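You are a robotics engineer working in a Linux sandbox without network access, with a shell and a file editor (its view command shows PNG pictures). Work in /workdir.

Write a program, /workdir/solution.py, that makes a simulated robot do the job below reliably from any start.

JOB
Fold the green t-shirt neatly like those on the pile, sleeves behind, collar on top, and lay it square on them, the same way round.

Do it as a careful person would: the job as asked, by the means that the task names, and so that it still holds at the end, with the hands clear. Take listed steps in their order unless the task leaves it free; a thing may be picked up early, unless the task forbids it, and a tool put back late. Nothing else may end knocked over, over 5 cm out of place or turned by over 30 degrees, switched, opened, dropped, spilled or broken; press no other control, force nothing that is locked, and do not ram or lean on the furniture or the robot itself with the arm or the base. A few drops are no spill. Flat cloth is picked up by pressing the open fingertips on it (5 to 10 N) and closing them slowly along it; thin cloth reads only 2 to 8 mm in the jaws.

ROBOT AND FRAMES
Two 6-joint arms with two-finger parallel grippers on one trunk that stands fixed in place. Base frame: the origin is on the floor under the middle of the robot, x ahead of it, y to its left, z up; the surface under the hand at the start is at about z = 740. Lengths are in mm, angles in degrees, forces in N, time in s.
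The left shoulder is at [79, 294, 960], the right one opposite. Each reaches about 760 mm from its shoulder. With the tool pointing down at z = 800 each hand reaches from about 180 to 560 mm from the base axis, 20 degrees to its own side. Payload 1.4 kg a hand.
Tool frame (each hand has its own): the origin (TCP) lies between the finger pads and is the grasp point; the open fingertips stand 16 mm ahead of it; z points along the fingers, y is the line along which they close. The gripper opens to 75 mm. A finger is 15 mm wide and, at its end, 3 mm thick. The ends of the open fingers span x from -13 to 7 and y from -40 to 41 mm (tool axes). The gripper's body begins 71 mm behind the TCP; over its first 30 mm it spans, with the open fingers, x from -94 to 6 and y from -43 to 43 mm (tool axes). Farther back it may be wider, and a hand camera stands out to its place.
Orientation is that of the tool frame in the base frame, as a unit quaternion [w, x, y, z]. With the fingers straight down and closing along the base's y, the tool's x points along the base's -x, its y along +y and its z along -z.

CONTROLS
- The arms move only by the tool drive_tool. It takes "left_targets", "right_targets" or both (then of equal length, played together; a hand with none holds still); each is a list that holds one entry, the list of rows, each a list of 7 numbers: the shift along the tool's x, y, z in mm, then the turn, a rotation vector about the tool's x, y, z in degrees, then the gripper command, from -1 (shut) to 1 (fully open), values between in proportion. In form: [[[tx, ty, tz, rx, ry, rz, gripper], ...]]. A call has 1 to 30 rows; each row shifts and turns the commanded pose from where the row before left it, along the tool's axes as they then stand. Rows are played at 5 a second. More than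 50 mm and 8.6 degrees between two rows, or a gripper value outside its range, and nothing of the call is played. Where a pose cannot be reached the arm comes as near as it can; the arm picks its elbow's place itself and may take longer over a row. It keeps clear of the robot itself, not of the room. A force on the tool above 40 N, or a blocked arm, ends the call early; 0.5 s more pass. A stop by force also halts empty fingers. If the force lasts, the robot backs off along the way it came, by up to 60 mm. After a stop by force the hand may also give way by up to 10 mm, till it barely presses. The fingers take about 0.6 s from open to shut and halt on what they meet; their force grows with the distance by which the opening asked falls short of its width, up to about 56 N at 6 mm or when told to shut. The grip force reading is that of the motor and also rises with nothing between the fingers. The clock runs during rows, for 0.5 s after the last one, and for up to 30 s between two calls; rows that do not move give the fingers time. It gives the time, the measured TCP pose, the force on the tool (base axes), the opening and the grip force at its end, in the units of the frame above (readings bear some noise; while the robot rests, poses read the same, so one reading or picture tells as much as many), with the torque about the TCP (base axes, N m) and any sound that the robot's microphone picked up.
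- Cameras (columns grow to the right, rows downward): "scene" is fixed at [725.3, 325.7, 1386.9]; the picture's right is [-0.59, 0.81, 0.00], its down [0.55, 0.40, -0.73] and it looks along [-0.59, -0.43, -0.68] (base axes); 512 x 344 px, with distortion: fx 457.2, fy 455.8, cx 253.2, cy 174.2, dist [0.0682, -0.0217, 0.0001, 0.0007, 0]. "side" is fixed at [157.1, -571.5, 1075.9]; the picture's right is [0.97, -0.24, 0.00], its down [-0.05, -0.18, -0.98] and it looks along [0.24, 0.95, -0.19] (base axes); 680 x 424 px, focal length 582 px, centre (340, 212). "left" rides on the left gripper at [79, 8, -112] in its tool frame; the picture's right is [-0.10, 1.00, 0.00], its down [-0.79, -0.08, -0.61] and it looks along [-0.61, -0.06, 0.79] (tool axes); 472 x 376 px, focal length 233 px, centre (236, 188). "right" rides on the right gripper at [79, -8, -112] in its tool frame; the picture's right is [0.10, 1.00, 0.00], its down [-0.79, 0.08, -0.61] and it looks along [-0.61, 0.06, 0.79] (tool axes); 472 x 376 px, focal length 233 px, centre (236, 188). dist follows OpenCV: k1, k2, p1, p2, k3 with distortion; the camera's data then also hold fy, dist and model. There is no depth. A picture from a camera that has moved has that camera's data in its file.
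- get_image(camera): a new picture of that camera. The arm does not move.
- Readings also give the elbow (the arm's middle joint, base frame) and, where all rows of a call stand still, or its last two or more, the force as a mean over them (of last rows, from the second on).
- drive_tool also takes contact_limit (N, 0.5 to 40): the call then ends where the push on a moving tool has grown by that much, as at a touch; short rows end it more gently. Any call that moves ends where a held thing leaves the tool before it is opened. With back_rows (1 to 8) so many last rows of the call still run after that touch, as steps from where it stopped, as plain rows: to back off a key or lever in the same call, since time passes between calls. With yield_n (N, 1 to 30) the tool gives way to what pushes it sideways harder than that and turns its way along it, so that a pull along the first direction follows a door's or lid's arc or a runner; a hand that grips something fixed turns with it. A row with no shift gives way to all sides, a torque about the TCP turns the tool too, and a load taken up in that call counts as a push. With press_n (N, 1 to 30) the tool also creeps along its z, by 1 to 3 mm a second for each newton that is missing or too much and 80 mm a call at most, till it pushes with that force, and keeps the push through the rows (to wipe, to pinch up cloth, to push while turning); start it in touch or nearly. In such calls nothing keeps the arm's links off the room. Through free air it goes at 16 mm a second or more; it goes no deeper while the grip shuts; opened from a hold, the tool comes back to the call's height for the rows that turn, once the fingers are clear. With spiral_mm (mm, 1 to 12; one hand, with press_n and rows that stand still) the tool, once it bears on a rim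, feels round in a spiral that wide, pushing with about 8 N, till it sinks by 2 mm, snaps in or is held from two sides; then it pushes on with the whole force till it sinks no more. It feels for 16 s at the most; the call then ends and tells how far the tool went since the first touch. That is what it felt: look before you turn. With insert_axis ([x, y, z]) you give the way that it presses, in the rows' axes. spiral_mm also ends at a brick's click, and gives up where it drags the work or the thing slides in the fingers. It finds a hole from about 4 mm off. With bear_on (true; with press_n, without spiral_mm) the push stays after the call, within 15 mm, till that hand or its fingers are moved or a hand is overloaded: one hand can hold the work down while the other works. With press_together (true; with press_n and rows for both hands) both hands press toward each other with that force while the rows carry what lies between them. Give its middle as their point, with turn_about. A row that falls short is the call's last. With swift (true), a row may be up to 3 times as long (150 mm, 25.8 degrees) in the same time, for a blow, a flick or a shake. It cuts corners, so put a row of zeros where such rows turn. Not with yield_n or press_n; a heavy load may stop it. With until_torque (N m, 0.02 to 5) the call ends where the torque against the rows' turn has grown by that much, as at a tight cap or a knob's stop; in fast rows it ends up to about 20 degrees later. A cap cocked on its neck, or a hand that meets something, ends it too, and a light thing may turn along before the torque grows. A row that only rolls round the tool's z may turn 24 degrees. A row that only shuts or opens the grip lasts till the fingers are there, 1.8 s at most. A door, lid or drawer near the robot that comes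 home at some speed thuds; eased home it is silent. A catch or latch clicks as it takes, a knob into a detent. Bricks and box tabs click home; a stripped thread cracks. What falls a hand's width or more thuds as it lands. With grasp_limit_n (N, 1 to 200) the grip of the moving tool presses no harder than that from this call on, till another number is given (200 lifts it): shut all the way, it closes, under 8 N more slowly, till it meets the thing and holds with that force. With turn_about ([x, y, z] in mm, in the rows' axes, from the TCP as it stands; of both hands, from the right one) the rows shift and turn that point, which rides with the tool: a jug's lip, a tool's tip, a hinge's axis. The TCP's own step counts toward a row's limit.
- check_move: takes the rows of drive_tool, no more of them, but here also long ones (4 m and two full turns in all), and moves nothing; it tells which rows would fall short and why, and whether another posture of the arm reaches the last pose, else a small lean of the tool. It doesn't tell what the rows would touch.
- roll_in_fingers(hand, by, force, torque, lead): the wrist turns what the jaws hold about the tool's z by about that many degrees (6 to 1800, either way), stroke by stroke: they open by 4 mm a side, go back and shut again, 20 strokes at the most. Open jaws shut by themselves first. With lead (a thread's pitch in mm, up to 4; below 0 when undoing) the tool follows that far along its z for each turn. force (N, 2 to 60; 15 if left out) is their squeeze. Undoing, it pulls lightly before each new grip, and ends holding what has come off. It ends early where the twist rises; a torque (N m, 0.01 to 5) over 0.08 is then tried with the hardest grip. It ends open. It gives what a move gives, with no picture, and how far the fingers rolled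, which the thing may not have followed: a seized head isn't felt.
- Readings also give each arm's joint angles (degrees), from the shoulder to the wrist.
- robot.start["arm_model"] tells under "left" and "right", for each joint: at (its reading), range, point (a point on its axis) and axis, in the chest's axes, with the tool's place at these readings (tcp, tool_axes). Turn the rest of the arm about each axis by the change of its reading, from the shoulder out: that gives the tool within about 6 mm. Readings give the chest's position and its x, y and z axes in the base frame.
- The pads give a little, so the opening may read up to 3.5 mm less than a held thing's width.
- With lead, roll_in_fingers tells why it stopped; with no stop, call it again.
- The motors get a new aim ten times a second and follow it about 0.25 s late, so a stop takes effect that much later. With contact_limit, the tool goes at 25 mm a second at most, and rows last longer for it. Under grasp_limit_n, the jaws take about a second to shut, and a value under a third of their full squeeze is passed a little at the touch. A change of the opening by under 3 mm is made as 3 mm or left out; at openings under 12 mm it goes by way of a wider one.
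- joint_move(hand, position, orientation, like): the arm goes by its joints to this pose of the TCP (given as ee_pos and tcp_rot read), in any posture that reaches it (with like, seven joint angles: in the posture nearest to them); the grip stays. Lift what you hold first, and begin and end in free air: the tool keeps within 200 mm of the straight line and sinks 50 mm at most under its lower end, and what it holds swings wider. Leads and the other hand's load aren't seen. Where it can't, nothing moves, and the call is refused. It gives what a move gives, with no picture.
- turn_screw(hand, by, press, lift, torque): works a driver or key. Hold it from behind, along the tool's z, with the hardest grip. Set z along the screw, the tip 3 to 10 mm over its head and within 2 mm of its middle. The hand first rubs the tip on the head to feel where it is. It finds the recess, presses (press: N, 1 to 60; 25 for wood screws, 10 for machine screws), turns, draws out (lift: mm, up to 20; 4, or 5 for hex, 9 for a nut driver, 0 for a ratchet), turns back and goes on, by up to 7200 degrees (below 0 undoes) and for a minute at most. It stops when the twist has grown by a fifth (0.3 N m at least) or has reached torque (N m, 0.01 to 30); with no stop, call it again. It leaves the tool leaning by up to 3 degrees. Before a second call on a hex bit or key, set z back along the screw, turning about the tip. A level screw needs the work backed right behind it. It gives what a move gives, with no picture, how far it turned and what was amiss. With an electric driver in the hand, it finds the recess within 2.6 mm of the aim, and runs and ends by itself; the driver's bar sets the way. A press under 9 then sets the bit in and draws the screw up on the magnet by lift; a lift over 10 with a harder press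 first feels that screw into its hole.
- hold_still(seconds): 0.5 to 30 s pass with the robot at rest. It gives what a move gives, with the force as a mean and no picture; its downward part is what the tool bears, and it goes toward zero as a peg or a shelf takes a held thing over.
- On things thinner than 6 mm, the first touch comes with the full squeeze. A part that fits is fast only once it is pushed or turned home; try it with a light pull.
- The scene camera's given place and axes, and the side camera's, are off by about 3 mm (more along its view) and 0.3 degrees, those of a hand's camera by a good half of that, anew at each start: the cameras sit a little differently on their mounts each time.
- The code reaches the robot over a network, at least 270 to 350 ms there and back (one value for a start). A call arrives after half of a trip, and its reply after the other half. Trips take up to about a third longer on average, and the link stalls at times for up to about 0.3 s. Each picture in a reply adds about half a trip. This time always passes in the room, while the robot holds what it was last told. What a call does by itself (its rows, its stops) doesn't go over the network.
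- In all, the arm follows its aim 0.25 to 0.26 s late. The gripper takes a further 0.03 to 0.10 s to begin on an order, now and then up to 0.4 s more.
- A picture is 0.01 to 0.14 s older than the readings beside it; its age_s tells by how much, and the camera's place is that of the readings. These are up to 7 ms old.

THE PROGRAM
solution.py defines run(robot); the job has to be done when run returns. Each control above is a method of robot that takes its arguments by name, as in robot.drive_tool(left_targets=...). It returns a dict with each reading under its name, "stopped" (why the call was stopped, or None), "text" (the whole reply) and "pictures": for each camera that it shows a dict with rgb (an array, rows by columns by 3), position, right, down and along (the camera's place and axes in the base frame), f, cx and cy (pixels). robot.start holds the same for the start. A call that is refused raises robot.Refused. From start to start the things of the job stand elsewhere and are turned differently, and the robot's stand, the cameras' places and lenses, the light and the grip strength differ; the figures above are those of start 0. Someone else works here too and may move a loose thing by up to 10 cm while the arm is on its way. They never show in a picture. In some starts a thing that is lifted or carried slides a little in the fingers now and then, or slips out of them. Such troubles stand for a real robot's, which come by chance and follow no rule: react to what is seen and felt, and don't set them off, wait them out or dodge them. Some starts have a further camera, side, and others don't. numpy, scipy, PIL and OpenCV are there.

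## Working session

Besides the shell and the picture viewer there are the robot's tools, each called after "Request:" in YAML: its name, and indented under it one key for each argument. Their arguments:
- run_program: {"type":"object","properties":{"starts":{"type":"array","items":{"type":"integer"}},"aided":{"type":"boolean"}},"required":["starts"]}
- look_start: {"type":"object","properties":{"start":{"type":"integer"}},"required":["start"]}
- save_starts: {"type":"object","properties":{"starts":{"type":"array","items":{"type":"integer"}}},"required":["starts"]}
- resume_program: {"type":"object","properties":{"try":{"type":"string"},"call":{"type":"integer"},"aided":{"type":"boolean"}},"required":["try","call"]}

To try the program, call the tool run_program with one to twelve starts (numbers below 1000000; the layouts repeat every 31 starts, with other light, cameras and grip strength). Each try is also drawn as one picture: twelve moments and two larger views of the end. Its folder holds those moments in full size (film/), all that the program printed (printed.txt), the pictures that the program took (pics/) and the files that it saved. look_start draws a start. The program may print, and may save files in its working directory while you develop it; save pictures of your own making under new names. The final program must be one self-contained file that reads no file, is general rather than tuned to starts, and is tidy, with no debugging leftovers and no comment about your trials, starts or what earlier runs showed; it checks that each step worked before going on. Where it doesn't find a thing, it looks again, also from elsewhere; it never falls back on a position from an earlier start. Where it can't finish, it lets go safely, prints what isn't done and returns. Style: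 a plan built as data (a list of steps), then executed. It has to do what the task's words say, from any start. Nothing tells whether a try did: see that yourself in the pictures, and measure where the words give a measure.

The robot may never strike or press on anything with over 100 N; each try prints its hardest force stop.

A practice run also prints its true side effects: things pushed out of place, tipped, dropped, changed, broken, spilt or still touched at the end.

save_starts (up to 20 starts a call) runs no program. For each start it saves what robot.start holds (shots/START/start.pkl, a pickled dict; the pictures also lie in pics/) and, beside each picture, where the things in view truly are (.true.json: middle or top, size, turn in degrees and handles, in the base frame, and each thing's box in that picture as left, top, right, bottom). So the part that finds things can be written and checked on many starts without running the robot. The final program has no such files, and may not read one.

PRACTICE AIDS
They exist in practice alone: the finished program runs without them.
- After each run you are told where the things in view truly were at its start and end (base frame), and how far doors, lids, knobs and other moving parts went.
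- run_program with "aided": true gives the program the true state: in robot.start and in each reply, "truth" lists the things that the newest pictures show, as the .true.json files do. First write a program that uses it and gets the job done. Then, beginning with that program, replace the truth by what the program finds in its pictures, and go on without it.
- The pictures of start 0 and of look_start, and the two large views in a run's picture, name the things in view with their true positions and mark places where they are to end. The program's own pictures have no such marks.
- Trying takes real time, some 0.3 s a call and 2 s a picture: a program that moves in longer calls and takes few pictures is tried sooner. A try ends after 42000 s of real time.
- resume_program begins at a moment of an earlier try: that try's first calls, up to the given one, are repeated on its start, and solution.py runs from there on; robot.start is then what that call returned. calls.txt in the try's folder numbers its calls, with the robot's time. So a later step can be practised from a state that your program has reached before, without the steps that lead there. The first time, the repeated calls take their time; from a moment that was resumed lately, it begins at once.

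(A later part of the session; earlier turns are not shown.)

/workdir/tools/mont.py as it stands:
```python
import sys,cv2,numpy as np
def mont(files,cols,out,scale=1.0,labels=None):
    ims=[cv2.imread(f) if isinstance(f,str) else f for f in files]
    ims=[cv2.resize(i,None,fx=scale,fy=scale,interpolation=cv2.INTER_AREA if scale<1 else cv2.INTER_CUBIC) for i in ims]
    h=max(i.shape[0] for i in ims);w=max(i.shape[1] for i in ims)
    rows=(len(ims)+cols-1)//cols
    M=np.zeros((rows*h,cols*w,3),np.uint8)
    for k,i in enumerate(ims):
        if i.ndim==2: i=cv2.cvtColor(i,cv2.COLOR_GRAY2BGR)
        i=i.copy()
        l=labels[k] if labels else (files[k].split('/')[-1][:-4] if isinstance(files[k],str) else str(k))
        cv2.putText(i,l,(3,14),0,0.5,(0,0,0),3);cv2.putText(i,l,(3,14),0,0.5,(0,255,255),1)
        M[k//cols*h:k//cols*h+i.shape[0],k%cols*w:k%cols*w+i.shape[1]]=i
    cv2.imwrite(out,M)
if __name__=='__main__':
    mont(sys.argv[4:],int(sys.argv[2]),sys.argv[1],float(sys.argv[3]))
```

```bash
cd /workdir && cat src/e_cloth.py src/f_hands.py src/g_routes.py
```

```text
# ---------------------------------------------------------------- finding the shirts

SHIRT_WIDTH, SHIRT_LENGTH = 480., 679.      # a flat t-shirt, from the hem to the collar's peaks
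NECK = 148.                                 # between the collar's peaks


class Frame:
    """A place and a heading on the table; its own coordinates run ahead and to the left."""

    def __init__(self, origin, deg):
        self.origin, self.heading = np.array(origin, float), float(deg)

    def at(self, ahead, left=0.):
        return self.origin + spin(self.heading) @ [ahead, left]

    def local(self, points):
        return (points - self.origin) @ spin(self.heading)

    def box(self, length, width):
        return np.array([self.at(a * length / 2, b * width / 2) for a, b in ((1, 1), (1, -1), (-1, -1), (-1, 1))])


class Blob:
    """A patch of cloth in a top view."""

    def __init__(self, mask):
        self.mask = mask
        self.points = TopView.place(np.argwhere(mask)[:, ::-1])
        self.area = len(self.points) * TopView.CELL ** 2
        self.middle = self.points.mean(0)
        rim = max(cv2.findContours(np.uint8(mask), cv2.RETR_EXTERNAL, cv2.CHAIN_APPROX_NONE)[0], key=len)
        self.rim = TopView.place(rim[:, 0])
        self.field = (ndi.distance_transform_edt(~mask) - ndi.distance_transform_edt(mask) + mask - .5) * TopView.CELL

    def outside(self, points):
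        """How far points lie outside the cloth; below zero they lie on it."""
        cells = TopView.cell(points)
        return ndi.map_coordinates(self.field, [cells[..., 1], cells[..., 0]], order=1, mode="nearest")

    def extreme(self, deg, near=None, within=1e9):
        """The rim's farthest point toward a heading, if asked only among those near a place."""
        rim = self.rim if near is None else self.rim[np.linalg.norm(self.rim - near, axis=1) < within]
        if len(rim) == 0:
            raise Again("the cloth is not where it was expected")
        far = rim @ compass(deg)
        return rim[far > far.max() - 1.5].mean(0)

    def bends(self, arm=8):
        """By how many degrees the rim turns at each of its points; above zero at corners that jut out."""
        ahead, behind = np.roll(self.rim, -arm, 0) - self.rim, self.rim - np.roll(self.rim, arm, 0)
        return wrap(np.degrees(np.arctan2(*ahead.T[::-1]) - np.arctan2(*behind.T[::-1])))

    def long_axis(self):
        return heading(np.linalg.eigh(np.cov(self.points.T))[1][:, 1])


def patches(mask):
    """The patches of a mask that are large enough to be a shirt, the largest first."""
    label, count = ndi.label(mask)
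    sizes = np.bincount(label.ravel(), minlength=count + 1)[1:] * TopView.CELL ** 2
    return [Blob(label == i + 1) for i in np.argsort(-sizes) if sizes[i] > 15000]


def footprint(corners):
    return cv2.fillPoly(np.zeros(TopView.SHAPE, np.uint8), [np.int32(np.round(TopView.cell(corners)))], 1) > 0


class Heap:
    """A dropped shirt: it tapers to a tip, and at its broad end a shoulder and a corner of the hem show."""

    def __init__(self, blob):
        def breadth(deg):
            ahead = blob.points @ compass(deg)
            return np.sum(ahead > ahead.max() - 110)

        pointed = min((blob.long_axis(), blob.long_axis() + 180), key=breadth)
        self.rim, self.tip = blob.rim, blob.extreme(pointed)
        self.axis = heading(blob.middle - self.tip)
        self.shoulder_out, self.hem_out = self.axis - 52, self.axis + 70
        self.shoulder = blob.extreme(self.shoulder_out, blob.middle + 190 * compass(self.axis - 25), 110)
        self.hem = blob.extreme(self.hem_out, blob.middle + 145 * compass(self.axis + 58), 45)


class Sheet(Frame):
    """A shirt that lies flat, whole or halved, measured from the lower corner on its right side:
    ahead runs along the seam toward the collar, left along the hem or the fold."""

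    def __init__(self, blob, collar, seam, foot):
        seam, foot = np.arange(20., seam, 12), np.arange(20., foot, 12)
        points = np.vstack([np.c_[seam, 0 * seam], np.c_[0 * foot, foot]])
        normals = np.array([(0., -1.)] * len(seam) + [(-1., 0.)] * len(foot))

        def misses(origins, deg):
            p, n = origins[..., None, :] + points @ spin(deg).T, normals @ spin(deg).T
            return np.maximum(np.abs(blob.outside(p + 7 * n) - 7), np.abs(blob.outside(p - 7 * n) + 7))

        grid = np.stack(np.meshgrid(np.arange(-3, 4.), np.arange(-3, 4.)), -1).reshape(-1, 2)
        origins, turns = blob.rim[::4], collar + np.arange(-32, 33, 4.)
        for step in (10, 6, 3, 1.5, .7):
            costs = np.array([(1 - 1 / (1 + (misses(origins, deg) / (6 + step)) ** 2)).mean(-1) for deg in turns])
            i, j = np.unravel_index(costs.argmin(), costs.shape)
            super().__init__(origins[j], turns[i])
            origins, turns = self.origin + .6 * step * grid, self.heading + step * np.arange(-3, 4) / 10
        self.fit = float(np.mean(misses(self.origin, self.heading) < 10))
        self.blob = blob

    def on_shoulder(self, distance, inset):
        """The point this far down the right shoulder from the collar's peak, a little inside its edge."""
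        rim = self.blob.rim
        ahead, left = self.local(rim).T
        sharpness = self.blob.bends() * ((ahead > 300) & (left > 115) & (left < SHIRT_WIDTH / 2))
        peak = sharpness.argmax()
        below = (np.abs(np.linalg.norm(rim - rim[peak], axis=1) - distance) < 4) & (left < left[peak] - distance / 2)
        if sharpness[peak] < 55 or not below.any():
            raise Again("the collar's peak does not show")
        self.peak = rim[peak]
        return rim[below].mean(0) - inset * compass(self.heading)


class Oblong(Frame):
    """A folded shirt, or a pile of them: its middle, the heading of its collar, and its measures."""

    def __init__(self, blob, collar):
        super().__init__(blob.middle, collar)
        for band in (30, 10, 5):
            rim = self.local(blob.rim)
            back, front = rim[:, 0].min(), rim[:, 0].max()
            flank = rim[(rim[:, 0] > back + 45) & (rim[:, 0] < front - 65)]
            self.sides = [self.line(flank[flank[:, 1] * sign > 0], band) for sign in (1, -1)]
            slope, offset = np.mean(self.sides, axis=0)
            rear = rim[(np.abs(rim[:, 1] - offset) < 90) & (rim[:, 0] < 0)]
            back = np.median(rear[:, 0]) if len(rear) else back
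            self.origin, self.heading = self.at((back + front) / 2, offset), self.heading + np.degrees(np.arctan(slope))
        self.rim = rim = self.local(blob.rim)
        self.peaks = np.array([self.foremost(*sorted((30 * sign, 120 * sign))) for sign in (1, -1)])
        self.length = float(self.peaks[:, 0].mean() + (front - back) / 2)
        self.back, self.width = float(back - front) / 2, float(self.sides[0][1] - self.sides[1][1])
        self.neck = float(self.peaks[:, 1].mean())
        self.dip = float(self.peaks[:, 0].mean() - self.foremost(self.neck - 12, self.neck + 12)[0])
        self.fill = blob.area / (self.length * self.width)

    @staticmethod
    def line(points, band):
        if len(points) < 20:
            raise Again("the folded shirt has no straight sides")
        fit = np.polyfit(*points.T, 1)
        for _ in range(4):
            fit = np.polyfit(*points.T, 1, w=1 / np.hypot(1, (np.polyval(fit, points[:, 0]) - points[:, 1]) / band))
        return fit

    def foremost(self, right, left):
        rim = self.rim[(self.rim[:, 1] > right) & (self.rim[:, 1] < left)]
        if len(rim) == 0:
            raise Again("the folded shirt shows no collar")
        return rim[rim[:, 0] > rim[:, 0].max() - 1.5].mean(0)

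    def placed(self, spot):
        """The same thing, expected at another spot."""
        other = copy.copy(self)
        other.origin, other.heading = spot.origin, spot.heading
        return other

    def outline(self, margin=0.):
        return self.box(self.length + 2 * margin, self.width + 2 * margin)

    def still_in(self, cloth):
        """Whether it lies where it lay, though other cloth may now touch it."""
        around = footprint(self.outline(30)) & ~footprint(self.outline(10))
        return cloth[footprint(self.outline(-10))].mean() > .96 and cloth[around].mean() < .3

    def rear(self, left):
        """The point of its back edge that lies this far to the left."""
        behind = self.rim[(np.abs(self.rim[:, 1] - left) < 10) & (self.rim[:, 0] < 0), 0]
        return self.at(np.median(behind) if len(behind) else self.back, left)

    def edges(self, ahead):
        """How far to the left its left and its right edge lie, this far from its back end."""
        across = self.rim[np.abs(self.rim[:, 0] - self.back - ahead) < 10, 1]
        if not (np.any(across > 0) and np.any(across < 0)):
            raise Again("the folded shirt is shorter than it should be")
        return float(np.median(across[across > 0])), float(np.median(across[across < 0]))


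def find_pile(cloth, last=None):
    """The neatest oblong in a mask, or the one nearest to where it last was; cloth that touches it is cut away."""
    found = []
    for core in patches(cv2.morphologyEx(np.uint8(cloth), cv2.MORPH_OPEN, disc(35)) > 0):
        (col, row), (a, b), deg = cv2.minAreaRect(np.float32(TopView.cell(core.rim)))
        frame = Frame(TopView.place((col, row)), -90 - deg + (90 if b > a else 0))
        if core.area > .85 * a * b * TopView.CELL ** 2:
            box = frame.box(max(a, b) * TopView.CELL + 50, min(a, b) * TopView.CELL + 14)
            blob = patches(cloth & footprint(box))[0]
            found.append(max((Oblong(blob, wrap(frame.heading + flip)) for flip in (0, 180)),
                             key=lambda o: -abs(wrap(o.heading - last.heading)) if last else o.dip))
    found = [o for o in found if not last or np.linalg.norm(o.origin - last.origin) < 220]
    if not found:
        raise Again("the pile is not in sight")
    return max(found, key=lambda o: -np.linalg.norm(o.origin - last.origin) if last else o.fill)


# ---------------------------------------------------------------- handling cloth

PARKED = [-25, 5, 75, 84, 90, 60]
FULL_REACH = 668.           # from a shoulder, for a hand that may lean as it likes
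NEAREST_X = 240.            # a hand keeps this far ahead of the trunk
HELD_GAP = 1.2              # the jaws read more than this on cloth
FINGERTIPS = np.array([(x, y, 0.) for x in (-13, 7) for y in (-30, 30)])


def tips_at(xy, z, R, grip=None):
    """The waypoint that puts the fingertips at a place."""
    return np.array([*xy, z]) - TIP * R[:, 2], R, grip


def pinch_axes(hand, xy, yaw, period=180.):
    """Axes that close along the table, as near to yaw and as upright as the arm's reach allows."""
    out = heading(xy - shoulder(hand)[:2])
    first = out - 110 + (yaw - out + 110) % 5
    y, lean = (a.ravel() for a in np.meshgrid(first + np.arange(0, 220, 5.), np.arange(-30, 51, 5.)))
    R = np.array([tool(*c) for c in zip(y, lean)])
    ease = np.min([slack(hand, np.array([*xy, TABLE_Z + dz]) - TIP * R[:, :, 2], R) for dz in (-3, 45)], 0)
    cost = np.abs(wrap(y - yaw, period)) + .7 * np.abs(lean) + .15 * np.abs(y - out) + 8 * np.clip(4 - ease, 0, None)
    if ease.max() < 0:
        raise Trouble("the cloth is out of the %s hand's reach" % hand)
    return R[np.where(ease < 0, np.inf, cost).argmin()]


class Hands(Arms):
    """Pinching, carrying and laying down."""

    def holds(self, hand):
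        return self.grip[hand] < -.9 and HELD_GAP < self.gap(hand) < 20

    def tips(self, hand):
        p, R = self.at(hand)
        return p + TIP * R[:, 2]

    def must(self, done):
        if not done and self.reply["stopped"]:
            raise Trouble("a move was stopped: %s" % self.reply["stopped"])

    def park(self, *hands):
        self.must(self.posture({h: PARKED for h in hands}))

    def hover(self, grasps, opening, z=TABLE_Z + 105):
        """grasps: for each hand the place and the axes that it is to come down with."""
        goals = {}
        for h, (xy, R) in grasps.items():
            p, out = tips_at(xy, z, R)[0], heading(xy - shoulder(h)[:2])
            if slack(h, p, R) < 3:
                R = steer(h, R, [p], [out + wrap(yaw_of(R) - out)])[0]
            goals[h] = ik(h, *self.command(h, p, R))[0]
        self.must(self.posture(goals, opening))

    def pinch(self, grasps, least=HELD_GAP, sweep=(0., 0.)):
        """Presses the open fingertips on the cloth and closes them along it, moving on by sweep as they close."""
        opening = {h: self.grip[h] for h in grasps}
        touch = {h: TABLE_Z + 3 - min(FINGERTIPS @ R[2]) for h, (_, R) in grasps.items()}
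        self.slant.update({h: -np.degrees(np.arcsin(R[2, 0])) for h, (_, R) in grasps.items()})
        self.must(self.move({h: [tips_at(xy, touch[h] + dz, R) for dz in (40, 9)] for h, (xy, R) in grasps.items()}))
        grasps = {h: (xy + .8 * np.clip(xy - self.tips(h)[:2], -10, 10), R) for h, (xy, R) in grasps.items()}
        for attempt in range(3):
            ways = {}
            for h, (xy, R) in grasps.items():
                # The farther an arm is stretched, the softer it is, and the deeper it has to aim.
                z = touch[h] - np.clip((reach(h, xy) / 100) ** 2, 5, 15) * (1 + attempt / 4)
                ways[h] = [tips_at(xy, step, R) for step in np.linspace(touch[h] + 9, z, 4)[1:]]
                for k, share in enumerate(np.minimum(np.arange(1, 9) / 7, 1)):
                    grip = opening[h] - share * (1 + opening[h])
                    ways[h].append(tips_at(xy + share * np.array(sweep), z, R @ turn(UP, .25 * (-1) ** k), grip))
            self.move(ways)
            enough = least if attempt < 2 else HELD_GAP
            grasps = {h: g for h, g in grasps.items() if not (self.holds(h) and self.gap(h) > enough)}
            if not grasps:
                return
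            self.must(self.move({h: [tips_at(xy, touch[h] + dz, R, opening[h]) for dz in (-3, 0, 3, 9)]
                                 for h, (xy, R) in grasps.items()}))
        raise Again("the fingers did not get hold of the cloth")

    def haul(self, tracks):
        """Carries cloth along the tracks and checks that it is still held."""
        done = self.carry(tracks)
        if not all(self.holds(h) for h in tracks):
            raise Trouble("the cloth slipped out of the fingers")
        self.must(done)

    def haul_pair(self, way, span, twist):
        """way: for the middle between the hands x, y, z and, unless zero, the heading;
        twist: each hand's yaw against the heading."""
        way = [(*w, 0)[:4] for w in way]
        self.haul({h: [(*Frame((x, y), deg).at(0, SIGN[h] * span / 2), z, deg + twist[h]) for x, y, z, deg in way]
                   for h in HANDS})

    def span(self):
        return float(np.linalg.norm(self.at("left")[0] - self.at("right")[0]))

    def stretch(self, middle, span, longest, twist):
        """Draws the hands apart until the cloth between them is taut; returns its length."""
        for span in np.arange(span, longest, 22.):
            if span - self.span() < 0:
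                continue
            self.haul_pair([middle], span, twist)
            if span - self.span() > 24:
                return self.span()
        raise Trouble("the hands do not hold the two ends of one edge")

    def release(self, *hands, opening=-.2):
        self.must(self.move({h: [(self.aim(h)[0] + UP * dz, self.aim(h)[1], opening) for dz in (1.5, 3, 6, 70)]
                             for h in hands}))


# ---------------------------------------------------------------- planning where things go

PINCH_REACH = 635.          # as far from its shoulder as a hand pinches well
FLAP = 99.                  # the side folds run this far inside the seams
TRAIL = 350.                # a dragged heap swings round a point this far behind the fingers
PUSH_CURVE = .26            # degrees a millimetre that a pushed pile follows the hand's turn


def outside_box(points, frame, length, width):
    """How far points lie outside an oblong; below zero they lie within it."""
    over = np.abs(frame.local(points)) - [length / 2, width / 2]
    return np.linalg.norm(excess(over), axis=-1) + np.minimum(over.max(-1), 0)


def plan_drag(heap, pile, near_edge):
    """By what to drag the heap's tip so that its shoulder comes within the right hand's reach, and where that ends."""
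    points = np.vstack([heap.tip, heap.shoulder, heap.hem, heap.rim[::12]]) - heap.tip

    def dragged(shift):
        axis = heap.axis
        for _ in range(8):
            axis -= np.degrees(compass(axis + 90) @ shift / 8 / TRAIL)
        return heap.tip + shift + points @ spin(axis - heap.axis).T

    def cost(shift):
        tip, shoulder_at, hem, *rim = dragged(shift)
        return (np.linalg.norm(shift) / 8 + excess(reach("right", shoulder_at) - PINCH_REACH + 35)
                + 2 * excess(max(NEAREST_X + 5, near_edge + 15) - hem[0])
                + 3 * excess(max(NEAREST_X + 15, near_edge + 30) - tip[0])
                + 5 * excess(25 - outside_box(np.array(rim), pile, pile.length, pile.width).min()))

    best = min((far * compass(heap.axis + off) for far in range(0, 281, 10) for off in range(130, 196, 5)), key=cost)
    return best, dragged(best)[1]


def plan_aside(held, heap, grasp):
    """Where the right hand takes the heap's shoulder, so that the left hand has room for its grasp."""
    def room(place):
        R = steer("right", held[1], [place], [yaw_of(held[1])])[0]
        return min(apart(tips_at(grasp[0], TABLE_Z + dz, grasp[1])[:2], (place, R)) for dz in (0, 105, 160))

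    places = [np.r_[held[0][:2] + far * compass(heap.axis - 160), 950] for far in range(95, 350, 25)]
    return next((place for place in places if room(place) > ARMS_APART + 15), places[-1])


def plan_push(pile, home):
    """The poses of a pile pushed toward home. It goes square to its left edge and turns with the hand.
    Returns them with a measure of what is then left to wish for."""
    t = np.linspace(0, 1, 13)
    change, bulge = (a.reshape(-1, 1) for a in np.meshgrid(np.arange(-50, 51, 2.), np.arange(-12, 31, 2.)))
    turned = pile.heading + change * t + 4 * bulge * t * (1 - t)
    steps = np.moveaxis(compass((turned[:, 1:] + turned[:, :-1]) / 2 - 90), 0, -1) / (len(t) - 1)
    way, wanted = steps.sum(1), home.origin - pile.origin
    length = excess(way @ wanted / (way ** 2).sum(1))
    miss = np.linalg.norm(wanted - way * length[:, None], axis=1)
    bend = np.abs(np.diff(turned)).max(1) * (len(t) - 1)
    cost = np.hypot(miss, 1.6 * (turned[:, -1] - home.heading)) + .05 * bend + 10 * excess(bend - PUSH_CURVE * length)
    k = int(cost.argmin())
    places = pile.origin + np.vstack([[0, 0], np.cumsum(steps[k], 0)]) * length[k]
    return [Frame(p, deg) for p, deg in zip(places, turned[k])], float(cost[k])


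def halved_at(spot, near_edge):
    """Where the right end of the cross fold is to lie, beside a pile at this spot."""
    beside = spot.at(0, 155)
    x = max(near_edge + 10, NEAREST_X - 12)
    return Frame(beside + compass(spot.heading) * (x - beside[0]) / compass(spot.heading)[0], spot.heading)


def awkwardness(spot, pile, near_edge):
    """How badly a spot suits the pile: both hands have to reach over it, and over the shirt beside it."""
    corner = spot.at(-165, -135)
    return (2 * excess(reach("left", corner) - PINCH_REACH + 10) + 3 * excess(NEAREST_X + 8 - corner[0])
            + 2 * excess(reach("right", halved_at(spot, near_edge).at(305, FLAP)) - PINCH_REACH + 20)
            + excess(near_edge - 10 - spot.box(pile.length, pile.width)[:, 0].min()))


def plan_staging(home, near_edge):
    """A spot that suits the pile, from which it can be pushed back home."""
    spots = [Frame((x, y), deg) for x in range(400, 521, 10) for y in range(-250, -99, 10) for deg in range(-24, 9, 4)]
    costs = np.array([awkwardness(spot, home, near_edge) for spot in spots])
    best = min(np.argsort(costs)[:200], key=lambda k: costs[k] + plan_push(spots[k], home)[1] / 2)
    return spots[best]
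```

```bash
cd /workdir && cat src/h_job.py src/i_plan.py
```

```text
# ---------------------------------------------------------------- the job

SURVEY = [[0, 0, 80, 80, 90, 0], [0, 20, 60, 84, 75, -90], [0, 0, 80, 84, 120, -90], [0, 20, 110, 45, 115, -80],
          [-10, 35, 80, 50, 90, 20], [0, 15, 90, 70, 90, 30], [-20, 10, 70, 84, 90, 60], [0, 0, 80, 84, 90, 90],
          [0, 0, 80, 84, 70, 90], [20, 10, 70, 84, 74, 110]]
SWEEP = [{"right": [-55, 25, 55, 84, 85, 35]}] + [
    {"left": [l, 22, 58, 84, 66, 90 + l], "right": [r, 22, 58, 84, 66, 90 + r]}
    for l, r in ((14, -50), (-8, -30), (-30, -8), (-50, 14))]
ELSEWHERE = [{h: q for h in HANDS} for q in ([-20, 5, 75, 84, 90, 0], [0, 5, 75, 84, 90, 90], [18, 10, 70, 84, 72, 108])]

CROSS = 312.                # from the hem to the cross fold
WIDE_SPAN = 365.            # between the hands on the cross fold
SHOULDER = 72.              # the side fold meets the shoulder this far from the collar's peak
TURN_Z = 302.               # from this height the hands fold the hanging shirt back over its far flap
PULL = 1.


class Job:
    def __init__(self, robot):
        self.rig = Rig(robot.start)
        self.hands = Hands(robot, self.rig)
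        self.views, self.thorough = None, False
        self.pile = self.home = self.staging = self.half = None
        self.pile_z = TABLE_Z + 39

    # ------------------------------------------------------------ looking

    def pictures(self, postures, hands=HANDS):
        views = []
        for goals in postures:
            goals = {h: q for h, q in goals.items() if h in hands}
            self.hands.must(self.hands.posture(goals))
            views += [self.hands.look(h) for h in goals]
        return views

    def top(self, z=TABLE_Z + 3):
        """The table from above; it is looked at anew if anything may have changed."""
        if self.views is None:
            self.views = self.pictures(SWEEP + (ELSEWHERE if self.thorough else []))
        return TopView(self.views, self.rig.table, z)

    def see_pile(self):
        cloth = self.top(self.pile_z).cloth
        if self.half:
            cloth = cloth & ~footprint(self.half.blob.rim)
        try:
            self.pile = find_pile(cloth, self.pile)
        except Again:
            if not (self.pile and self.pile.still_in(cloth)):
                raise
        return self.pile

    def shirt_in(self, top):
        found = patches(top.cloth & ~footprint(self.pile.outline(16)))
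        if not found or found[0].area < 50000:
            raise Again("the shirt is not in sight")
        return found[0]

    def see_shirt(self):
        self.see_pile()
        return self.shirt_in(self.top())

    def approach(self, grasps, opening, z=TABLE_Z + 3, height=20.):
        """Hovers over the places of a grasp and checks there that the cloth still lies as it was seen."""
        before, self.views = self.top(z), None
        idle = [h for h in HANDS if h not in grasps]
        if idle:
            self.hands.park(*idle)
        self.hands.hover(grasps, opening, z + 102)
        hand, (xy, _) = next(iter(grasps.items()))
        view = self.hands.look(hand)
        now = TopView([view], self.rig.table, z)
        changed = before.cloth & ~now.cloth | now.cloth & ~before.covers(view.pose[0] - z * UP, height)
        changed &= now.seen & before.seen & footprint(Frame(xy, 0).box(340, 340))
        if z < TABLE_Z + 10:
            changed &= ~footprint(self.pile.outline(70))
        elif self.half:
            changed &= self.half.blob.field > 70
        if cv2.erode(np.uint8(changed), disc(6)).sum() > 60:
            raise Again("the cloth has been moved")

    # ------------------------------------------------------------ steps

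    def calibrate(self):
        views = self.pictures([{h: q for h in HANDS} for q in SURVEY] + (ELSEWHERE if self.thorough else []))
        self.views = self.pictures(SWEEP)
        if self.rig.fit(views + self.views + [self.hands.look("scene")]) < .55:
            raise Again("the table's edges were not made out")

    def make_room(self):
        """Slides the pile aside if it stands where the heap has to be drawn to."""
        heap = Heap(self.see_shirt())
        if reach("right", plan_drag(heap, self.pile, self.rig.table[0])[1]) > PINCH_REACH + 5:
            room = self.pile.outline()[:, 1].min() - self.rig.table[2]
            self.slide(self.pile, Frame(self.pile.at(0, -min(room - 20, 130)), self.pile.heading))

    def draw_heap_near(self):
        for _ in range(2):
            heap = Heap(self.see_shirt())
            shift, _ = plan_drag(heap, self.pile, self.rig.table[0])
            if reach("right", heap.shoulder) < PINCH_REACH or np.linalg.norm(shift) < 25:
                break
            xy = heap.tip + 20 * compass(heap.axis)
            grasp = {"right": (xy, pinch_axes("right", xy, heap.axis - 76))}
            self.approach(grasp, .8, height=60.)
            self.hands.pinch(grasp)
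            self.hands.haul({"right": [(*xy, 790), (*(xy + shift + 12 * unit(shift)), 790)]})
            self.hands.release("right")
        if reach("right", Heap(self.see_shirt()).shoulder) > FULL_REACH:
            raise Again("the heap's shoulder is out of reach")

    def spread(self):
        """Hangs the shirt by one side, from shoulder and hem, and lays it out face up."""
        hands, heap = self.hands, Heap(self.see_shirt())
        xy = Frame(heap.shoulder, heap.shoulder_out).at(-16, -12)
        grasp = {"right": (xy, pinch_axes("right", xy, heap.shoulder_out))}
        twist = {"right": wrap(yaw_of(grasp["right"][1]) - heap.shoulder_out, 180)}
        self.approach(grasp, .6, height=60.)
        hands.pinch(grasp)

        def hem_grasp(corner):
            inside = corner - 22 * compass(heap.hem_out)
            return {"left": (inside, pinch_axes("left", inside, heap.hem_out - 180))}

        grasp = hem_grasp(heap.hem)
        aside = plan_aside(hands.aim("right"), heap, grasp["left"])
        hands.haul({"right": [(*hands.aim("right")[0][:2], 830), aside]})
        hands.hover(grasp, .3)
        close_up = patches(TopView([hands.look("left")], self.rig.table).cloth)
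        if close_up and abs(close_up[0].outside(heap.hem[None])[0]) < 25:
            grasp = hem_grasp(close_up[0].extreme(heap.hem_out, heap.hem, 35))
        twist["left"] = wrap(yaw_of(grasp["left"][1]) - heap.hem_out, 180)
        hands.pinch(grasp)

        y = max(self.pile.outline()[:, 1].max() + 375, min(60, self.rig.table[3] - 500))
        hands.haul({"right": [(aside[0], aside[1] - 40, 980), (420, y - 245, 1050, twist["right"])],
                    "left": [(*grasp["left"][0], 850), (420, y + 245, 1050, twist["left"])]})
        span = hands.stretch((420, y, 1050), 575, 720, twist) + 5
        hands.haul_pair([(380, y, 1290), (275, y, 1280)], span, twist)
        hands.haul_pair([(270, y, 1200), (380, y, 1080), (580, y, 880), (690, y, 785)], span, twist)
        hands.release(*HANDS)

    def see_body(self):
        body = Sheet(self.see_shirt(), -90, 380, 200)
        if body.fit < .6 or body.blob.area < .65 * SHIRT_WIDTH * SHIRT_LENGTH:
            raise Again("the shirt does not lie spread out")
        return body

    def fold_across(self):
        """Lifts the shirt by its middle, so that the hem falls behind, and lays it down with the collar away."""
        hands, body = self.hands, self.see_body()
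        near, yaw = body.at(CROSS, 35), body.heading + 90
        grasp = {"right": (near, pinch_axes("right", near, yaw, 360))}
        self.approach(grasp, .6)
        hands.pinch(grasp, 2.4)
        # Drawing the shirt nearer stretches it and rolls its far side out.
        way = unit(near - body.blob.middle)
        shift = way * (NEAREST_X + 5 - near[0]) / way[0] * PULL
        hands.haul({"right": [(*near, 772), (*(near + shift), 772)]})
        line = Frame(near + shift, body.heading)
        far = line.at(0, WIDE_SPAN)
        grasp = {"left": (far, pinch_axes("left", far, yaw, 360))}
        hands.hover(grasp, .6)
        if SNAP: hands.look("left")
        hands.pinch(grasp, 2.4)

        twist, middle = {"left": 90., "right": 90.}, line.at(0, WIDE_SPAN / 2)
        hands.haul_pair([(*middle, 800, body.heading), (445, middle[1], 900, body.heading)], WIDE_SPAN + 5, twist)
        span = hands.stretch((445, middle[1], 900, body.heading), WIDE_SPAN + 25, WIDE_SPAN + 120, twist)
        self.staging = plan_staging(self.home or self.pile, self.rig.table[0])
        fold = halved_at(self.staging, self.rig.table[0])

        def over_fold(ahead, z):
            return (*fold.at(ahead, 35 + span / 2), z, fold.heading)

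        hands.haul_pair([(440, 130, 1030, -80), (470, 150, 1130, -50), (540, 190, 1170, -25), over_fold(375, 1165)],
                        span, twist)
        hands.haul_pair([over_fold(340, 1085), over_fold(55, 800), over_fold(18, 778)], span, twist)
        hands.release(*HANDS, opening=0.)

    def see_half(self):
        self.half = None
        half = Sheet(self.see_shirt(), self.staging.heading, 100, 300)
        if half.fit < .6:
            raise Again("the shirt does not lie folded in half")
        half.on_shoulder(SHOULDER, 28)
        self.half = half

    def fetch_pile(self):
        """Slides the pile, under the open fingertips, to where both hands reach over it."""
        for _ in range(3):
            pile = self.see_pile()
            if np.linalg.norm(pile.origin - self.staging.origin) < 22 and abs(pile.heading - self.staging.heading) < 6:
                break
            self.slide(pile, self.staging)

    def slide(self, pile, goal):
        hands = self.hands
        way = np.linspace([*pile.origin, pile.heading], [*goal.origin, goal.heading], 7)
        for lean in range(0, 50, 5):
            axes = [tool(deg, lean) for deg in way[:, 2]]
            if min(slack("right", *tips_at(w[:2], self.pile_z + dz, R)[:2])
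                   for w, R in zip(way, axes) for dz in (-28, 40)) > 3:
                break
        self.approach({"right": (pile.origin, axes[0])}, 1., self.pile_z)
        self.home = self.home or pile
        for z in np.arange(self.pile_z + 10, TABLE_Z - 20, -12):
            hands.must(hands.move({"right": [tips_at(pile.origin, z, axes[0])]}, 25.))
            if hands.tips("right")[2] - z > 18:
                break
        self.pile_z, hold = hands.tips("right")[2], hands.tips("right")[:2] - pile.origin
        z, aim = self.pile_z - 26, goal.origin
        self.pile = pile.placed(goal)
        hands.must(hands.move({"right": [tips_at(w[:2], z, R) for w, R in zip(way, axes)]}, 22.))
        for _ in range(4):
            lag = goal.origin + hold - hands.tips("right")[:2]
            if np.linalg.norm(lag) < 6:
                break
            aim = goal.origin + np.clip(aim - goal.origin + 1.2 * lag, -70, 70)
            hands.must(hands.move({"right": [tips_at(aim, z, axes[-1])]}, 22.))
        hands.must(hands.move({"right": [tips_at(goal.origin + hold, self.pile_z + dz, axes[-1]) for dz in (-10, 8, 70)]}))

    def fold_sides(self):
        """Lifts the halved shirt by its right fold line, so that flap and sleeve fall behind,
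        lays its left flap on the pile and folds the rest over it."""
        hands, pile, half = self.hands, self.see_pile(), self.half
        half.blob = self.see_shirt()
        places = {"left": half.at(16, FLAP), "right": half.on_shoulder(SHOULDER, 28)}
        along = heading(places["right"] - places["left"])
        grasps = {h: (xy, pinch_axes(h, xy, along, 360)) for h, xy in places.items()}
        self.approach(dict(reversed(grasps.items())), .8)
        hands.pinch(grasps, 4.5)
        self.half = None

        twist = {h: yaw_of(R) - along - 90 for h, (_, R) in grasps.items()}
        middle, span = (places["left"] + places["right"]) / 2, np.linalg.norm(places["left"] - places["right"])
        hands.haul_pair([(*middle, 820, along + 90), (410, middle[1] + 20, 950, along + 90)], span + 5, twist)
        span = hands.stretch((410, middle[1] + 20, 950, along + 90), span + 25, span + 110, twist) - 4
        back = 16 - half.local(half.peak)[0] / 2

        def over_pile(left, height, askew=0.):
            shoulder_at = pile.at(back + span, left)
            return (*(shoulder_at - span / 2 * compass(pile.heading - askew)), self.pile_z + height,
                    pile.heading - askew + 90)

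        hands.haul_pair([(405, middle[1], 1200, along + 85), over_pile(100, 505, 12), over_pile(-55, 500, 24)], span, twist)
        hands.haul_pair([over_pile(20, 420, 14), over_pile(131, TURN_Z)], span, twist)
        hands.haul_pair([over_pile(*way) for way in ((51, 225), (-19, 125), (-44, 78), (-119, 45), (-131, 32))],
                        span, twist)
        hands.release(*HANDS)

    def see_stack(self):
        self.see_pile()

    def return_pile(self):
        """Pushes the pile back to its place with the flat of the open fingers."""
        hands = self.hands
        for _ in range(4 if self.home else 0):
            pile = self.see_pile()
            way, _ = plan_push(pile, self.home)
            far = np.linalg.norm(way[-1].origin - pile.origin)
            if far < 14:
                break
            way = way[:9:2] if far > 230 else way[::2]

            def beside(spot, out, z):
                return tips_at(spot.at(0, pile.width / 2 + 10 + out), z, tool(spot.heading + 90, -22), 1.)

            self.views = None
            hands.park("left")
            hands.hover({"right": (pile.at(0, pile.width / 2 + 45), tool(pile.heading + 90, -22))}, 1., self.pile_z + 85)
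            hands.must(hands.move({"right": [beside(pile, 35, TABLE_Z + dz) for dz in (50, 25, 12, 3)]}))
            self.pile = pile.placed(way[-1])
            hands.must(hands.move({"right": [beside(spot, 0, TABLE_Z + 3) for spot in way]}, 22.))
            hands.must(hands.move({"right": [beside(way[-1], 30, TABLE_Z + 10), beside(way[-1], 45, self.pile_z + 85)]}))

    def let_go(self):
        """Lowers whatever is still held onto the middle of the table, and takes both hands away."""
        hands = self.hands
        holding = [h for h in HANDS if hands.holds(h)]
        if holding:
            middle = np.mean([hands.at(h)[0] for h in holding], axis=0)
            shift = np.array([np.clip(middle[0], 400, 520), np.clip(middle[1], 0, 200), middle[2]]) - middle
            if middle[2] > self.pile_z + 50:
                hands.carry({h: [hands.at(h)[0] + shift, (*(hands.at(h)[0] + shift)[:2], 790)] for h in holding})
            hands.release(*holding)
        low = [h for h in HANDS if hands.at(h)[0][2] < self.pile_z + 50]
        if low:
            hands.carry({h: [hands.at(h)[0] + 25 * UP, hands.at(h)[0] + 110 * UP] for h in low}, grip=1.)
        hands.park(*HANDS)


# ---------------------------------------------------------------- the plan

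# Each step: what it is for, how it is done, and how it is checked.
PLAN = [
    ("calibrate arms and cameras on the table's edges", Job.calibrate, Job.see_shirt),
    ("make room beside the heap", Job.make_room, None),
    ("bring the heap within reach", Job.draw_heap_near, None),
    ("spread the shirt out", Job.spread, Job.see_body),
    ("fold the hem behind", Job.fold_across, Job.see_half),
    ("bring the pile within reach", Job.fetch_pile, None),
    ("fold the sides and sleeves behind, onto the pile", Job.fold_sides, Job.see_stack),
]
# These are done even when the plan breaks off.
CLOSING = [
    ("put the pile back in its place", Job.return_pile, None),
    ("take the hands away", Job.let_go, None),
]


def attempt(job, action):
    """Runs an action; if it asks for a new look, it gets one from more places, twice at most."""
    for retry in range(3):
        try:
            return action(job)
        except Again:
            if retry == 2:
                raise
            job.let_go()
            job.views, job.thorough = None, True


def execute(job, steps):
    """Returns True if every step was done and passed its check."""
    for k, (purpose, *actions) in enumerate(steps):
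        try:
            for action in filter(None, actions):
                job.thorough = False
                attempt(job, action)
        except (Trouble, job.hands.robot.Refused) as trouble:
            print("Not done: %s (%s)." % ("; ".join(step[0] for step in steps[k:]), trouble))
            job.let_go()
            job.views = None
            return False
    return True


def run(robot):
    job = Job(robot)
    if execute(job, PLAN) & execute(job, CLOSING):
        print("The shirt is folded and lies on the pile.")
```

```bash
cd /workdir && cat src/dev.py tools/dry.py tools/build.sh tools/lib.py tools/tv.py tools/sub.py
```

```text
# ---- development tracer
import os, re, time, glob, pickle, signal, traceback
class Watchdog(BaseException): pass
def _bark(*a): raise Watchdog()
DRY = os.getcwd().startswith('/tmp/dry'); _T0 = time.time(); WALL = 14000; LAST = 99; FIRST = None; SNAP = True
START = int((re.findall(r'start(\d+)', os.getcwd()) or [-1])[-1])
np.set_printoptions(precision=1, suppress=True, linewidth=200)
_log = open('log.txt', 'a'); _calls = [0]; _n = [0]; STEP = ['']; NOTE = []
def log(*a): print(*a, file=_log, flush=True)
def note(*a): log('#', *a); NOTE.append(' '.join(map(str, a)))
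def rnd(x): return np.round(np.asarray(x, float)).astype(int).tolist()
class Counting:
    def __init__(s, r): s._r = r; s.start = r.start; s.Refused = r.Refused
    def __getattr__(s, k):
        f = getattr(s._r, k)
        def g(**kw):
            if time.time() - _T0 > WALL: raise Watchdog()
            _calls[0] += 1; r = f(**kw); s.clock = r.get('clock', getattr(s, 'clock', 0)); return r
        return g
_play = Arms.play
def _traced(self, paths, **kw):
    n = max(map(len, paths.values())); g = lambda h, i: (paths[h][min(i, len(paths[h]) - 1)] if h in paths else self.sent[h])[:2]
    c = min(apart(g('left', i), g('right', i)) for i in range(n)); sl = min(float(slack(h, *w[:2])) for h in paths for w in paths[h])
    low = min(w[0][2] for p in paths.values() for w in p); x = min(w[0][0] for p in paths.values() for w in p)
    self0 = {h: self.sent[h][0][2] for h in paths}
    t = time.time(); want = {h: p[-1] for h, p in paths.items()}; ok = _play(self, paths, **kw)
    odd = [l for l in self.reply['text'].split('\n') if l and not l.startswith(('left_', 'right_', 'chest', 'clock')) and 'joints allow' not in l and not l.startswith('stops so far')]
    log('c%d %.0fs r%.0f n%d' % (_calls[0], self.reply['clock'], time.time() - t, n), [o[:130] for o in odd] or '', 'NEAR %d' % c if c < 152 else '', 'SLACK %.0f' % sl if sl < -.5 else '', 'LOWX %d' % x if x < 228 and low < 900 else '', 'DIP %d' % low if kw.get('swift') and low < min(min(self0[h], want[h][0][2]) for h in paths) - 5 and low < 900 else '',
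        *['| %s %s l%d e%s F%s g%.1f' % (h[0], rnd(self.at(h)[0]), np.degrees(np.arccos(-self.at(h)[1][2, 2])), rnd(self.read(h)[0] - want[h][0]), rnd(self.force(h)), self.gap(h)) for h in paths] if low < 1000 or not kw.get('swift') else [])
    if odd and not DRY: NOTE.append('c%d %s' % (_calls[0], odd[0][:70]))
    return ok
Arms.play = _traced
_haul = Hands.haul
def _snapped(self, tracks):
    try: _haul(self, tracks)
    finally:
        if SNAP and not DRY and len(tracks) == 2 and self.at('left')[0][2] > 1060: self.robot.get_image(camera='scene')
Hands.haul = _snapped
def paint(views, z=TABLE_Z + 3):
    T = TopView; rows, cols = np.indices(T.SHAPE, dtype=np.float32); grid = np.stack([T.X0 - T.CELL * rows, T.Y0 - T.CELL * cols, np.full_like(rows, z)], -1)
    colour = np.zeros(T.SHAPE + (3,), np.float32); total = np.zeros(T.SHAPE, np.float32)
    for v in views:
        uv = v.project(grid); w, g, y = v.classes(); inner = cv2.distanceTransform(np.pad(np.uint8(v.unblocked()), 1), cv2.DIST_L2, 3)[1:-1, 1:-1]
        L = cv2.remap(np.dstack([w | g | y, np.minimum(inner / 10, 1)]).astype(np.float32), uv, None, cv2.INTER_LINEAR)
        ray = grid - np.float32(v.pose[0]); far = np.linalg.norm(ray, axis=-1); weight = L[..., 1] * (np.abs(ray[..., 2]) / far) ** 6 * (2.2 * v.f[0] / far) ** 2
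        level = np.median(v.rgb[w], axis=0) if w.sum() > 500 else np.median(v.rgb, axis=(0, 1))
        rgb = cv2.remap(v.rgb, uv, None, cv2.INTER_CUBIC) * np.float32([190, 150, 105] / (level + 1))
        sharp = np.float32(weight ** 6 * (.02 + ndi.maximum_filter(L[..., 0], 9)) ** 3); colour += rgb * sharp[..., None]; total += sharp
    return np.ascontiguousarray(np.uint8(np.clip(colour / (total[..., None] + 1e-30), 0, 255))[..., ::-1])
_pictures = Job.pictures; _pending = []
def flush(job):
    for name, V in _pending:
        z = job.pile_z + 8 if name.endswith(('fold_sides', 'return_pile')) else TABLE_Z + 3
        cv2.imwrite(name + '.png', paint(V, z)); top = TopView(V, job.rig.table, z)
        np.savez_compressed(name, cloth=top.cloth, print=top.print, seen=top.seen, calls=[v.call for v in V])
    _pending.clear()
def _kept(self, postures, hands=HANDS):
    V = _pictures(self, postures, hands)
    if len(V) < 18 and not DRY:
        _pending.append(('top%02d_%s' % (_n[0], STEP[0]), V)); _n[0] += 1
    return V
Job.pictures = _kept
_look = Arms.look
def _numbered(self, cam): v = _look(self, cam); v.call = _calls[0]; return v
Arms.look = _numbered
def brief(o): return '%s %.0f L%.0f W%.0f neck%.0f fill%.2f' % (rnd(o.origin), o.heading, o.length, o.width, o.neck, o.fill)
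def watch(cls, name, tell):
    f = getattr(cls, name)
    def g(self, *a, **k):
        r = f(self, *a, **k); tell(self, r, *a); return r
    g.__name__ = name; setattr(cls, name, g)
    for steps in (PLAN, CLOSING): steps[:] = [tuple(g if x is f else x for x in s) for s in steps]
watch(Job, 'see_pile', lambda j, r: log('pile', brief(r)))
watch(Sheet, '__init__', lambda b, r, blob, *a: log('sheet', rnd(b.origin), round(b.heading), 'fit %.2f area %.2f' % (b.fit, blob.area / 480 / 679)))
watch(Sheet, 'on_shoulder', lambda b, r, *a: note('A', rnd(b.local(r)), 'peak', rnd(b.local(b.peak))))
watch(Heap, '__init__', lambda h, r, blob: log('heap', rnd([h.tip, h.shoulder, h.hem]), round(h.axis), 'reach', round(reach('right', h.shoulder)), 'area', round(blob.area)))
watch(Hands, 'stretch', lambda h, r, *a: note('span', round(r)))
watch(Hands, 'pinch', lambda h, r, g, *a: log('pinched', [(k, rnd(v[0]), round(yaw_of(v[1])), rnd(h.tips(k)[:2] - v[0]), h.gap(k)) for k, v in g.items()]))
watch(Rig, 'fit', lambda g, r, *a: log('fit %.2f' % r, g.x))
_attempt = attempt
def attempt(job, action):
    def traced(j):
        try: return action(j)
        except Trouble as e: note(action.__name__, type(e).__name__, e); raise
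    if not action.__name__.startswith('see_'): STEP[0] = action.__name__; log('==', STEP[0])
    try: return _attempt(job, traced)
    finally: flush(job)
def pack(o): return (type(o).__name__, {k: pack(v) for k, v in o.__dict__.items()}) if isinstance(o, (Frame, Blob)) else o
def unpack(o):
    if isinstance(o, tuple) and o[0] in ('Frame', 'Oblong', 'Sheet', 'Blob'):
        r = object.__new__(globals()[o[0]]); r.__dict__.update({k: unpack(v) for k, v in o[1].items()}); return r
    return o
def save(job, k):
    h = job.hands
    pickle.dump(dict(k=k, call=_calls[0], clock=h.robot.clock, n=_n[0], rig=job.rig.__dict__, sent=h.sent, grip=h.grip, reply={k: v for k, v in h.reply.items() if k != 'pictures'},
                     job={k: pack(v) for k, v in job.__dict__.items() if k not in ('rig', 'hands', 'views')}), open('step%d.pkl' % k, 'wb'))
    pickle.dump(job.rig.__dict__, open('rig.pkl', 'wb')); log('CHECKPOINT', k, 'call', _calls[0], 'wall', int(time.time() - _T0))
def restore(robot):
    for f in sorted(glob.glob('/workdir/runs/*_start%d/step*.pkl' % START))[::-1]:
        s = pickle.load(open(f, 'rb'))
        if abs(s['clock'] - robot.start['clock']) < .25: break
    else: raise SystemExit('no checkpoint')
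    job = Job.__new__(Job); job.rig = Rig.__new__(Rig); job.rig.__dict__.update(s['rig']); robot.start = s['reply']; job.hands = Hands(robot, job.rig)
    job.hands.sent, job.hands.grip, job.views = s['sent'], s['grip'], None; job.__dict__.update({k: unpack(v) for k, v in s['job'].items()})
    _calls[0], _n[0] = s['call'], s['n']; robot.clock = s['clock']; log('resumed', f); return job, s['k']
def run(robot):
    try: signal.signal(signal.SIGPROF, _bark); signal.setitimer(signal.ITIMER_PROF, 500, 5)
    except Exception as e: log('no watchdog', e)
    try:
        robot = Counting(robot); job, first = restore(robot) if robot.start['clock'] > 1 else (Job(robot), 0)
        for k, step in list(enumerate(PLAN))[first:LAST]:
            if not execute(job, [step]): break
            save(job, k + 1)
            if step[1].__name__ == 'fold_sides': note('stack', brief(job.pile))
            if step[1].__name__ == 'fold_across': note('staging', rnd(job.staging.origin), job.staging.heading)
        if LAST > len(PLAN): execute(job, CLOSING)
        if job.home: note('home', rnd(job.pile.origin - job.home.origin), round(job.pile.heading - job.home.heading))
    except BaseException:
        log(traceback.format_exc()); print(traceback.format_exc()[-400:])
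    finally:
        try: signal.setitimer(signal.ITIMER_PROF, 0)
        except Exception: pass
    log('wall', int(time.time() - _T0)); print('; '.join(NOTE)[-420:])
"""dry.py layout... : runs the dev build of solution.py against a fake robot and a fake world"""
import sys,os,pickle,time,numpy as np,cv2,io,contextlib
from scipy.spatial.transform import Rotation as Rot
src=open('/workdir/solution.py').read();LAY=pickle.load(open('/workdir/layouts.pkl','rb'));S=pickle.load(open('/workdir/shapes.pkl','rb'))
HALF=np.array([(0,0),(130,0),(200,-50),(300,-40),(300,0),(350,150),(368,166),(338,200),(338,280),(368,314),(350,330),(300,460),(0,470)],float)
LAY[19]['pile'][:]=[373,-344,1]
for n in map(int,sys.argv[1:]) if sys.argv[1:] else sorted(LAY):
    d=f'/tmp/dry/x_start{n}';os.makedirs(d,exist_ok=True);os.chdir(d);open('log.txt','w')
    G={'__name__':'sol'};exec(compile(src,'solution.py','exec'),G);L=LAY[n%31];spin=G['spin'];step=G['STEP']
    st=pickle.load(open(f'/workdir/shots/{n%31}/start.pkl','rb'));W=dict(shirt=L['heap'].copy(),pile=L['pile'].copy(),awake=0)
    class Fake:
        class Refused(Exception): pass
        start=dict(st);clock=0
        pose={h:(np.array(st[h+'_ee_pos'],float),G['quat'](st[h+'_tcp_rot'])) for h in G['HANDS']};gap={'left':75,'right':75}
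        def reply(s,text=''):
            r=dict(s.start,clock=s.clock,stopped=None,text=text)
            for h,(p,R) in s.pose.items():
                q=Rot.from_matrix(R).as_quat();r[h+'_ee_pos']=list(p);r[h+'_tcp_rot']=[q[3],*q[:3]];r[h+'_finger_gap']=s.gap[h]
            return r
        def drive_tool(s,**k):
            m=3 if k.get('swift') else 1;was=dict(s.pose)
            for h in G['HANDS']:
                if h+'_targets' not in k: continue
                rows=k[h+'_targets'][0];assert 1<=len(rows)<=30
                for r in rows:
                    assert np.linalg.norm(r[:3])<=50*m and np.linalg.norm(r[3:6])<=8.6*m and -1<=r[6]<=1,r
                    p,R=s.pose[h];s.pose[h]=(p+R@r[:3],R@Rot.from_rotvec(r[3:6],degrees=True).as_matrix());s.gap[h]=max(6,37.5*(1+r[6]))
            s.clock+=.2*len(rows)+.8
            if min(s.gap.values())<10: W['awake']+=.2*len(rows)+.8
            (p0,R0),(p1,R1)=was['right'],s.pose['right'];t0,t1=p0+16*R0[:,2],p1+16*R1[:,2]
            if step[0] in('fetch_pile','make_room') and max(t0[2],t1[2])<765: W['pile']+=[*(t1-t0)[:2],G['yaw_of'](R1)-G['yaw_of'](R0)]
            if step[0]=='return_pile' and max(t0[2],t1[2])<748: y=G['yaw_of'](R1)-90;W['pile']=np.r_[t1[:2]-148*G['compass'](y+90),y]
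            return s.reply()
        def hold_still(s,seconds): s.clock+=seconds;return s.reply()
        def get_image(s,camera): return dict(stopped=None,text='',clock=s.clock,pictures={camera:st['pictures'][camera]})
    def top(self,views,table,z=743):
        c=W['pile'];self.cloth=G['footprint'](c[:2]+S['pile']@spin(c[2]).T)
        if W['shirt'] is not None: self.cloth|=G['footprint'](W['shirt'])
        self.seen=np.ones_like(self.cloth);self.print=G['footprint'](G['Frame'](c[:2] if W['shirt'] is None else W['shirt'].mean(0),0).box(50,100))
    G['TopView'].__init__=top
    G['Rig'].fit=lambda self,V:(self.x.__setitem__(slice(0,4),L['table']),.9)[1]
    H=G['Hands'];span,tips,release,haul=H.span,H.tips,H.release,H.haul
    H.span=lambda s:min(span(s),{'spread':556,'fold_across':380}.get(step[0],305))
    H.tips=lambda s,h:np.maximum(tips(s,h),[-1e9,-1e9,779 if step[0] in('fetch_pile','make_room') else 0])
    def hauled(s,tracks):
        a={h:s.tips(h)[:2] for h in tracks};haul(s,tracks)
        if step[0]=='draw_heap_near':
            sh=s.tips('right')[:2]-a['right'];ax=ax0=G['heading'](W['shirt'].mean(0)-a['right'])
            for _ in range(8): ax-=np.degrees(G['compass'](ax+90)@sh/8/350)
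            W['shirt']=a['right']+sh+(W['shirt']-a['right'])@spin(ax-ax0).T
    def released(s,*hands,**k):
        m=(s.at('left')[0]+s.at('right')[0])[:2]/2;r=s.at('right')[0][:2];hd=G['heading'](m-r)-90;release(s,*hands,**k);W['awake']+=5
        W['shirt']={'spread':S['body']+m-[690,130],'fold_across':r+(HALF-[18,35])@spin(hd).T,'fold_sides':None}.get(step[0],W['shirt'])
    H.haul,H.release=hauled,released
    t=time.time();f=Fake();o=io.StringIO()
    with contextlib.redirect_stdout(o): G['run'](f)
    flags=[];cur=''
    import re
    for l in open('log.txt'):
        if l.startswith('=='): cur=l[3:-1]
        flags+=['%s:%s %s'%(cur,l.split()[0],m) for m in re.findall(r'(?:NEAR|SLACK|LOWX|DIP) -?\d+',l)]
    flags=[x for x in flags if 'DIP 877' not in x and 'SLACK -1' != x[-8:]]
    print(n,'sim',round(f.clock),'awake',round(W['awake']),'cpu',round(time.time()-t),flags,re.sub(r'(span|A|stack) [^;]*;','',o.getvalue()).strip()[-330:],flush=True)
#!/bin/bash
# build.sh final | build.sh 'python lines for the dev build' [exp file]
cd /workdir
if [ "$1" = final ]; then cat src/[a-z]_*.py > solution.py; else (cat src/[a-z]_*.py src/dev.py; echo "$1"; [ -n "$2" ] && cat "$2") > solution.py; fi
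python3 -m py_compile solution.py
import sys,glob,pickle,json,os,time
sys.path.insert(0,'/workdir/tools')
from pics import load
from mont import mont
for _f in sorted(glob.glob('/workdir/src/[a-z]_*.py')): exec(compile(open(_f).read(),_f,'exec'))
np.set_printoptions(precision=2,suppress=True,linewidth=200)
def start_of(n): return pickle.load(open(f'/workdir/shots/{n%31}/start.pkl','rb'))
def views_of(rig,fs): return [rig.view(f[:-4].split('_')[-1],load(f)) for f in fs]
"""tv.py out cols scale crop(r0:r1:c0:c1|-) files... : montage of top views with the cloth mask's outline"""
import sys,cv2,numpy as np
sys.path.insert(0,'/workdir/tools')
from mont import mont
r0,r1,c0,c1=map(int,sys.argv[4].split(':')) if sys.argv[4]!='-' else (40,420,60,760)
ims=[];fs=[f for f in sys.argv[5:] if f.endswith('.png')]
for f in fs: ims.append(cv2.imread(f)[r0:r1,c0:c1])
mont(ims,int(sys.argv[2]),sys.argv[1],float(sys.argv[3]),[f.split('start')[1][:-4] for f in fs])
def sub(f,*pairs):
    s=open(f).read()
    for a,b in pairs:
        assert a in s,(f,a);s=s.replace(a,b)
    open(f,'w').write(s)
```

```bash
cd /workdir && ls runs/030_start386 && python3 tools/tv.py /tmp/a.png 3 1.0 40:420:120:640 runs/030_start*/top*_spread.png && python3 tools/dry.py 0 5 11 19 2>&1 | tail -8
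```

```text
calls.txt
film
film.png
log.txt
pics
printed.txt
rig.pkl
solution.py
step1.pkl
step2.pkl
step3.pkl
step4.pkl
step5.pkl
step6.pkl
top00_calibrate.npz
top00_calibrate.png
top01_draw_heap_near.npz
top01_draw_heap_near.png
top02_spread.npz
top02_spread.png
top03_fold_sides.npz
top03_fold_sides.png
top04_fold_across.npz
top04_fold_across.png
0 sim 176 awake 91 cpu 5 ['fold_across:c105 NEAR 115', 'fold_across:c106 NEAR 107', 'fold_across:c107 NEAR 125', 'fold_across:c108 NEAR 151', 'fold_sides:c150 NEAR 137', 'fold_sides:c152 NEAR 129', 'fold_sides:c153 NEAR 129', 'fold_sides:c154 NEAR 147'] staging [510, -180] -16.0;    home [18, 259] -22
5 sim 176 awake 92 cpu 6 ['fold_across:c105 NEAR 116', 'fold_across:c106 NEAR 108', 'fold_across:c107 NEAR 117', 'fold_across:c108 NEAR 135', 'fold_sides:c150 NEAR 137', 'fold_sides:c152 NEAR 129', 'fold_sides:c153 NEAR 129', 'fold_sides:c154 NEAR 147'] staging [510, -180] -16.0;    home [43, 263] -5
11 sim 179 awake 93 cpu 6 ['fold_across:c103 NEAR 143', 'fold_across:c105 NEAR 123', 'fold_across:c106 NEAR 122', 'fold_across:c107 NEAR 138'] staging [520, -210] -24.0;    home [58, 403] -25
19 sim 197 awake 92 cpu 6 ['fold_across:c126 NEAR 146', 'fold_across:c128 NEAR 114', 'fold_across:c129 NEAR 106', 'fold_across:c130 NEAR 116', 'fold_sides:c173 NEAR 101', 'fold_sides:c175 NEAR 92', 'fold_sides:c176 NEAR 92', 'fold_sides:c177 NEAR 107'] staging [430, -170] -8.0;    home [57, 175] -9
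```

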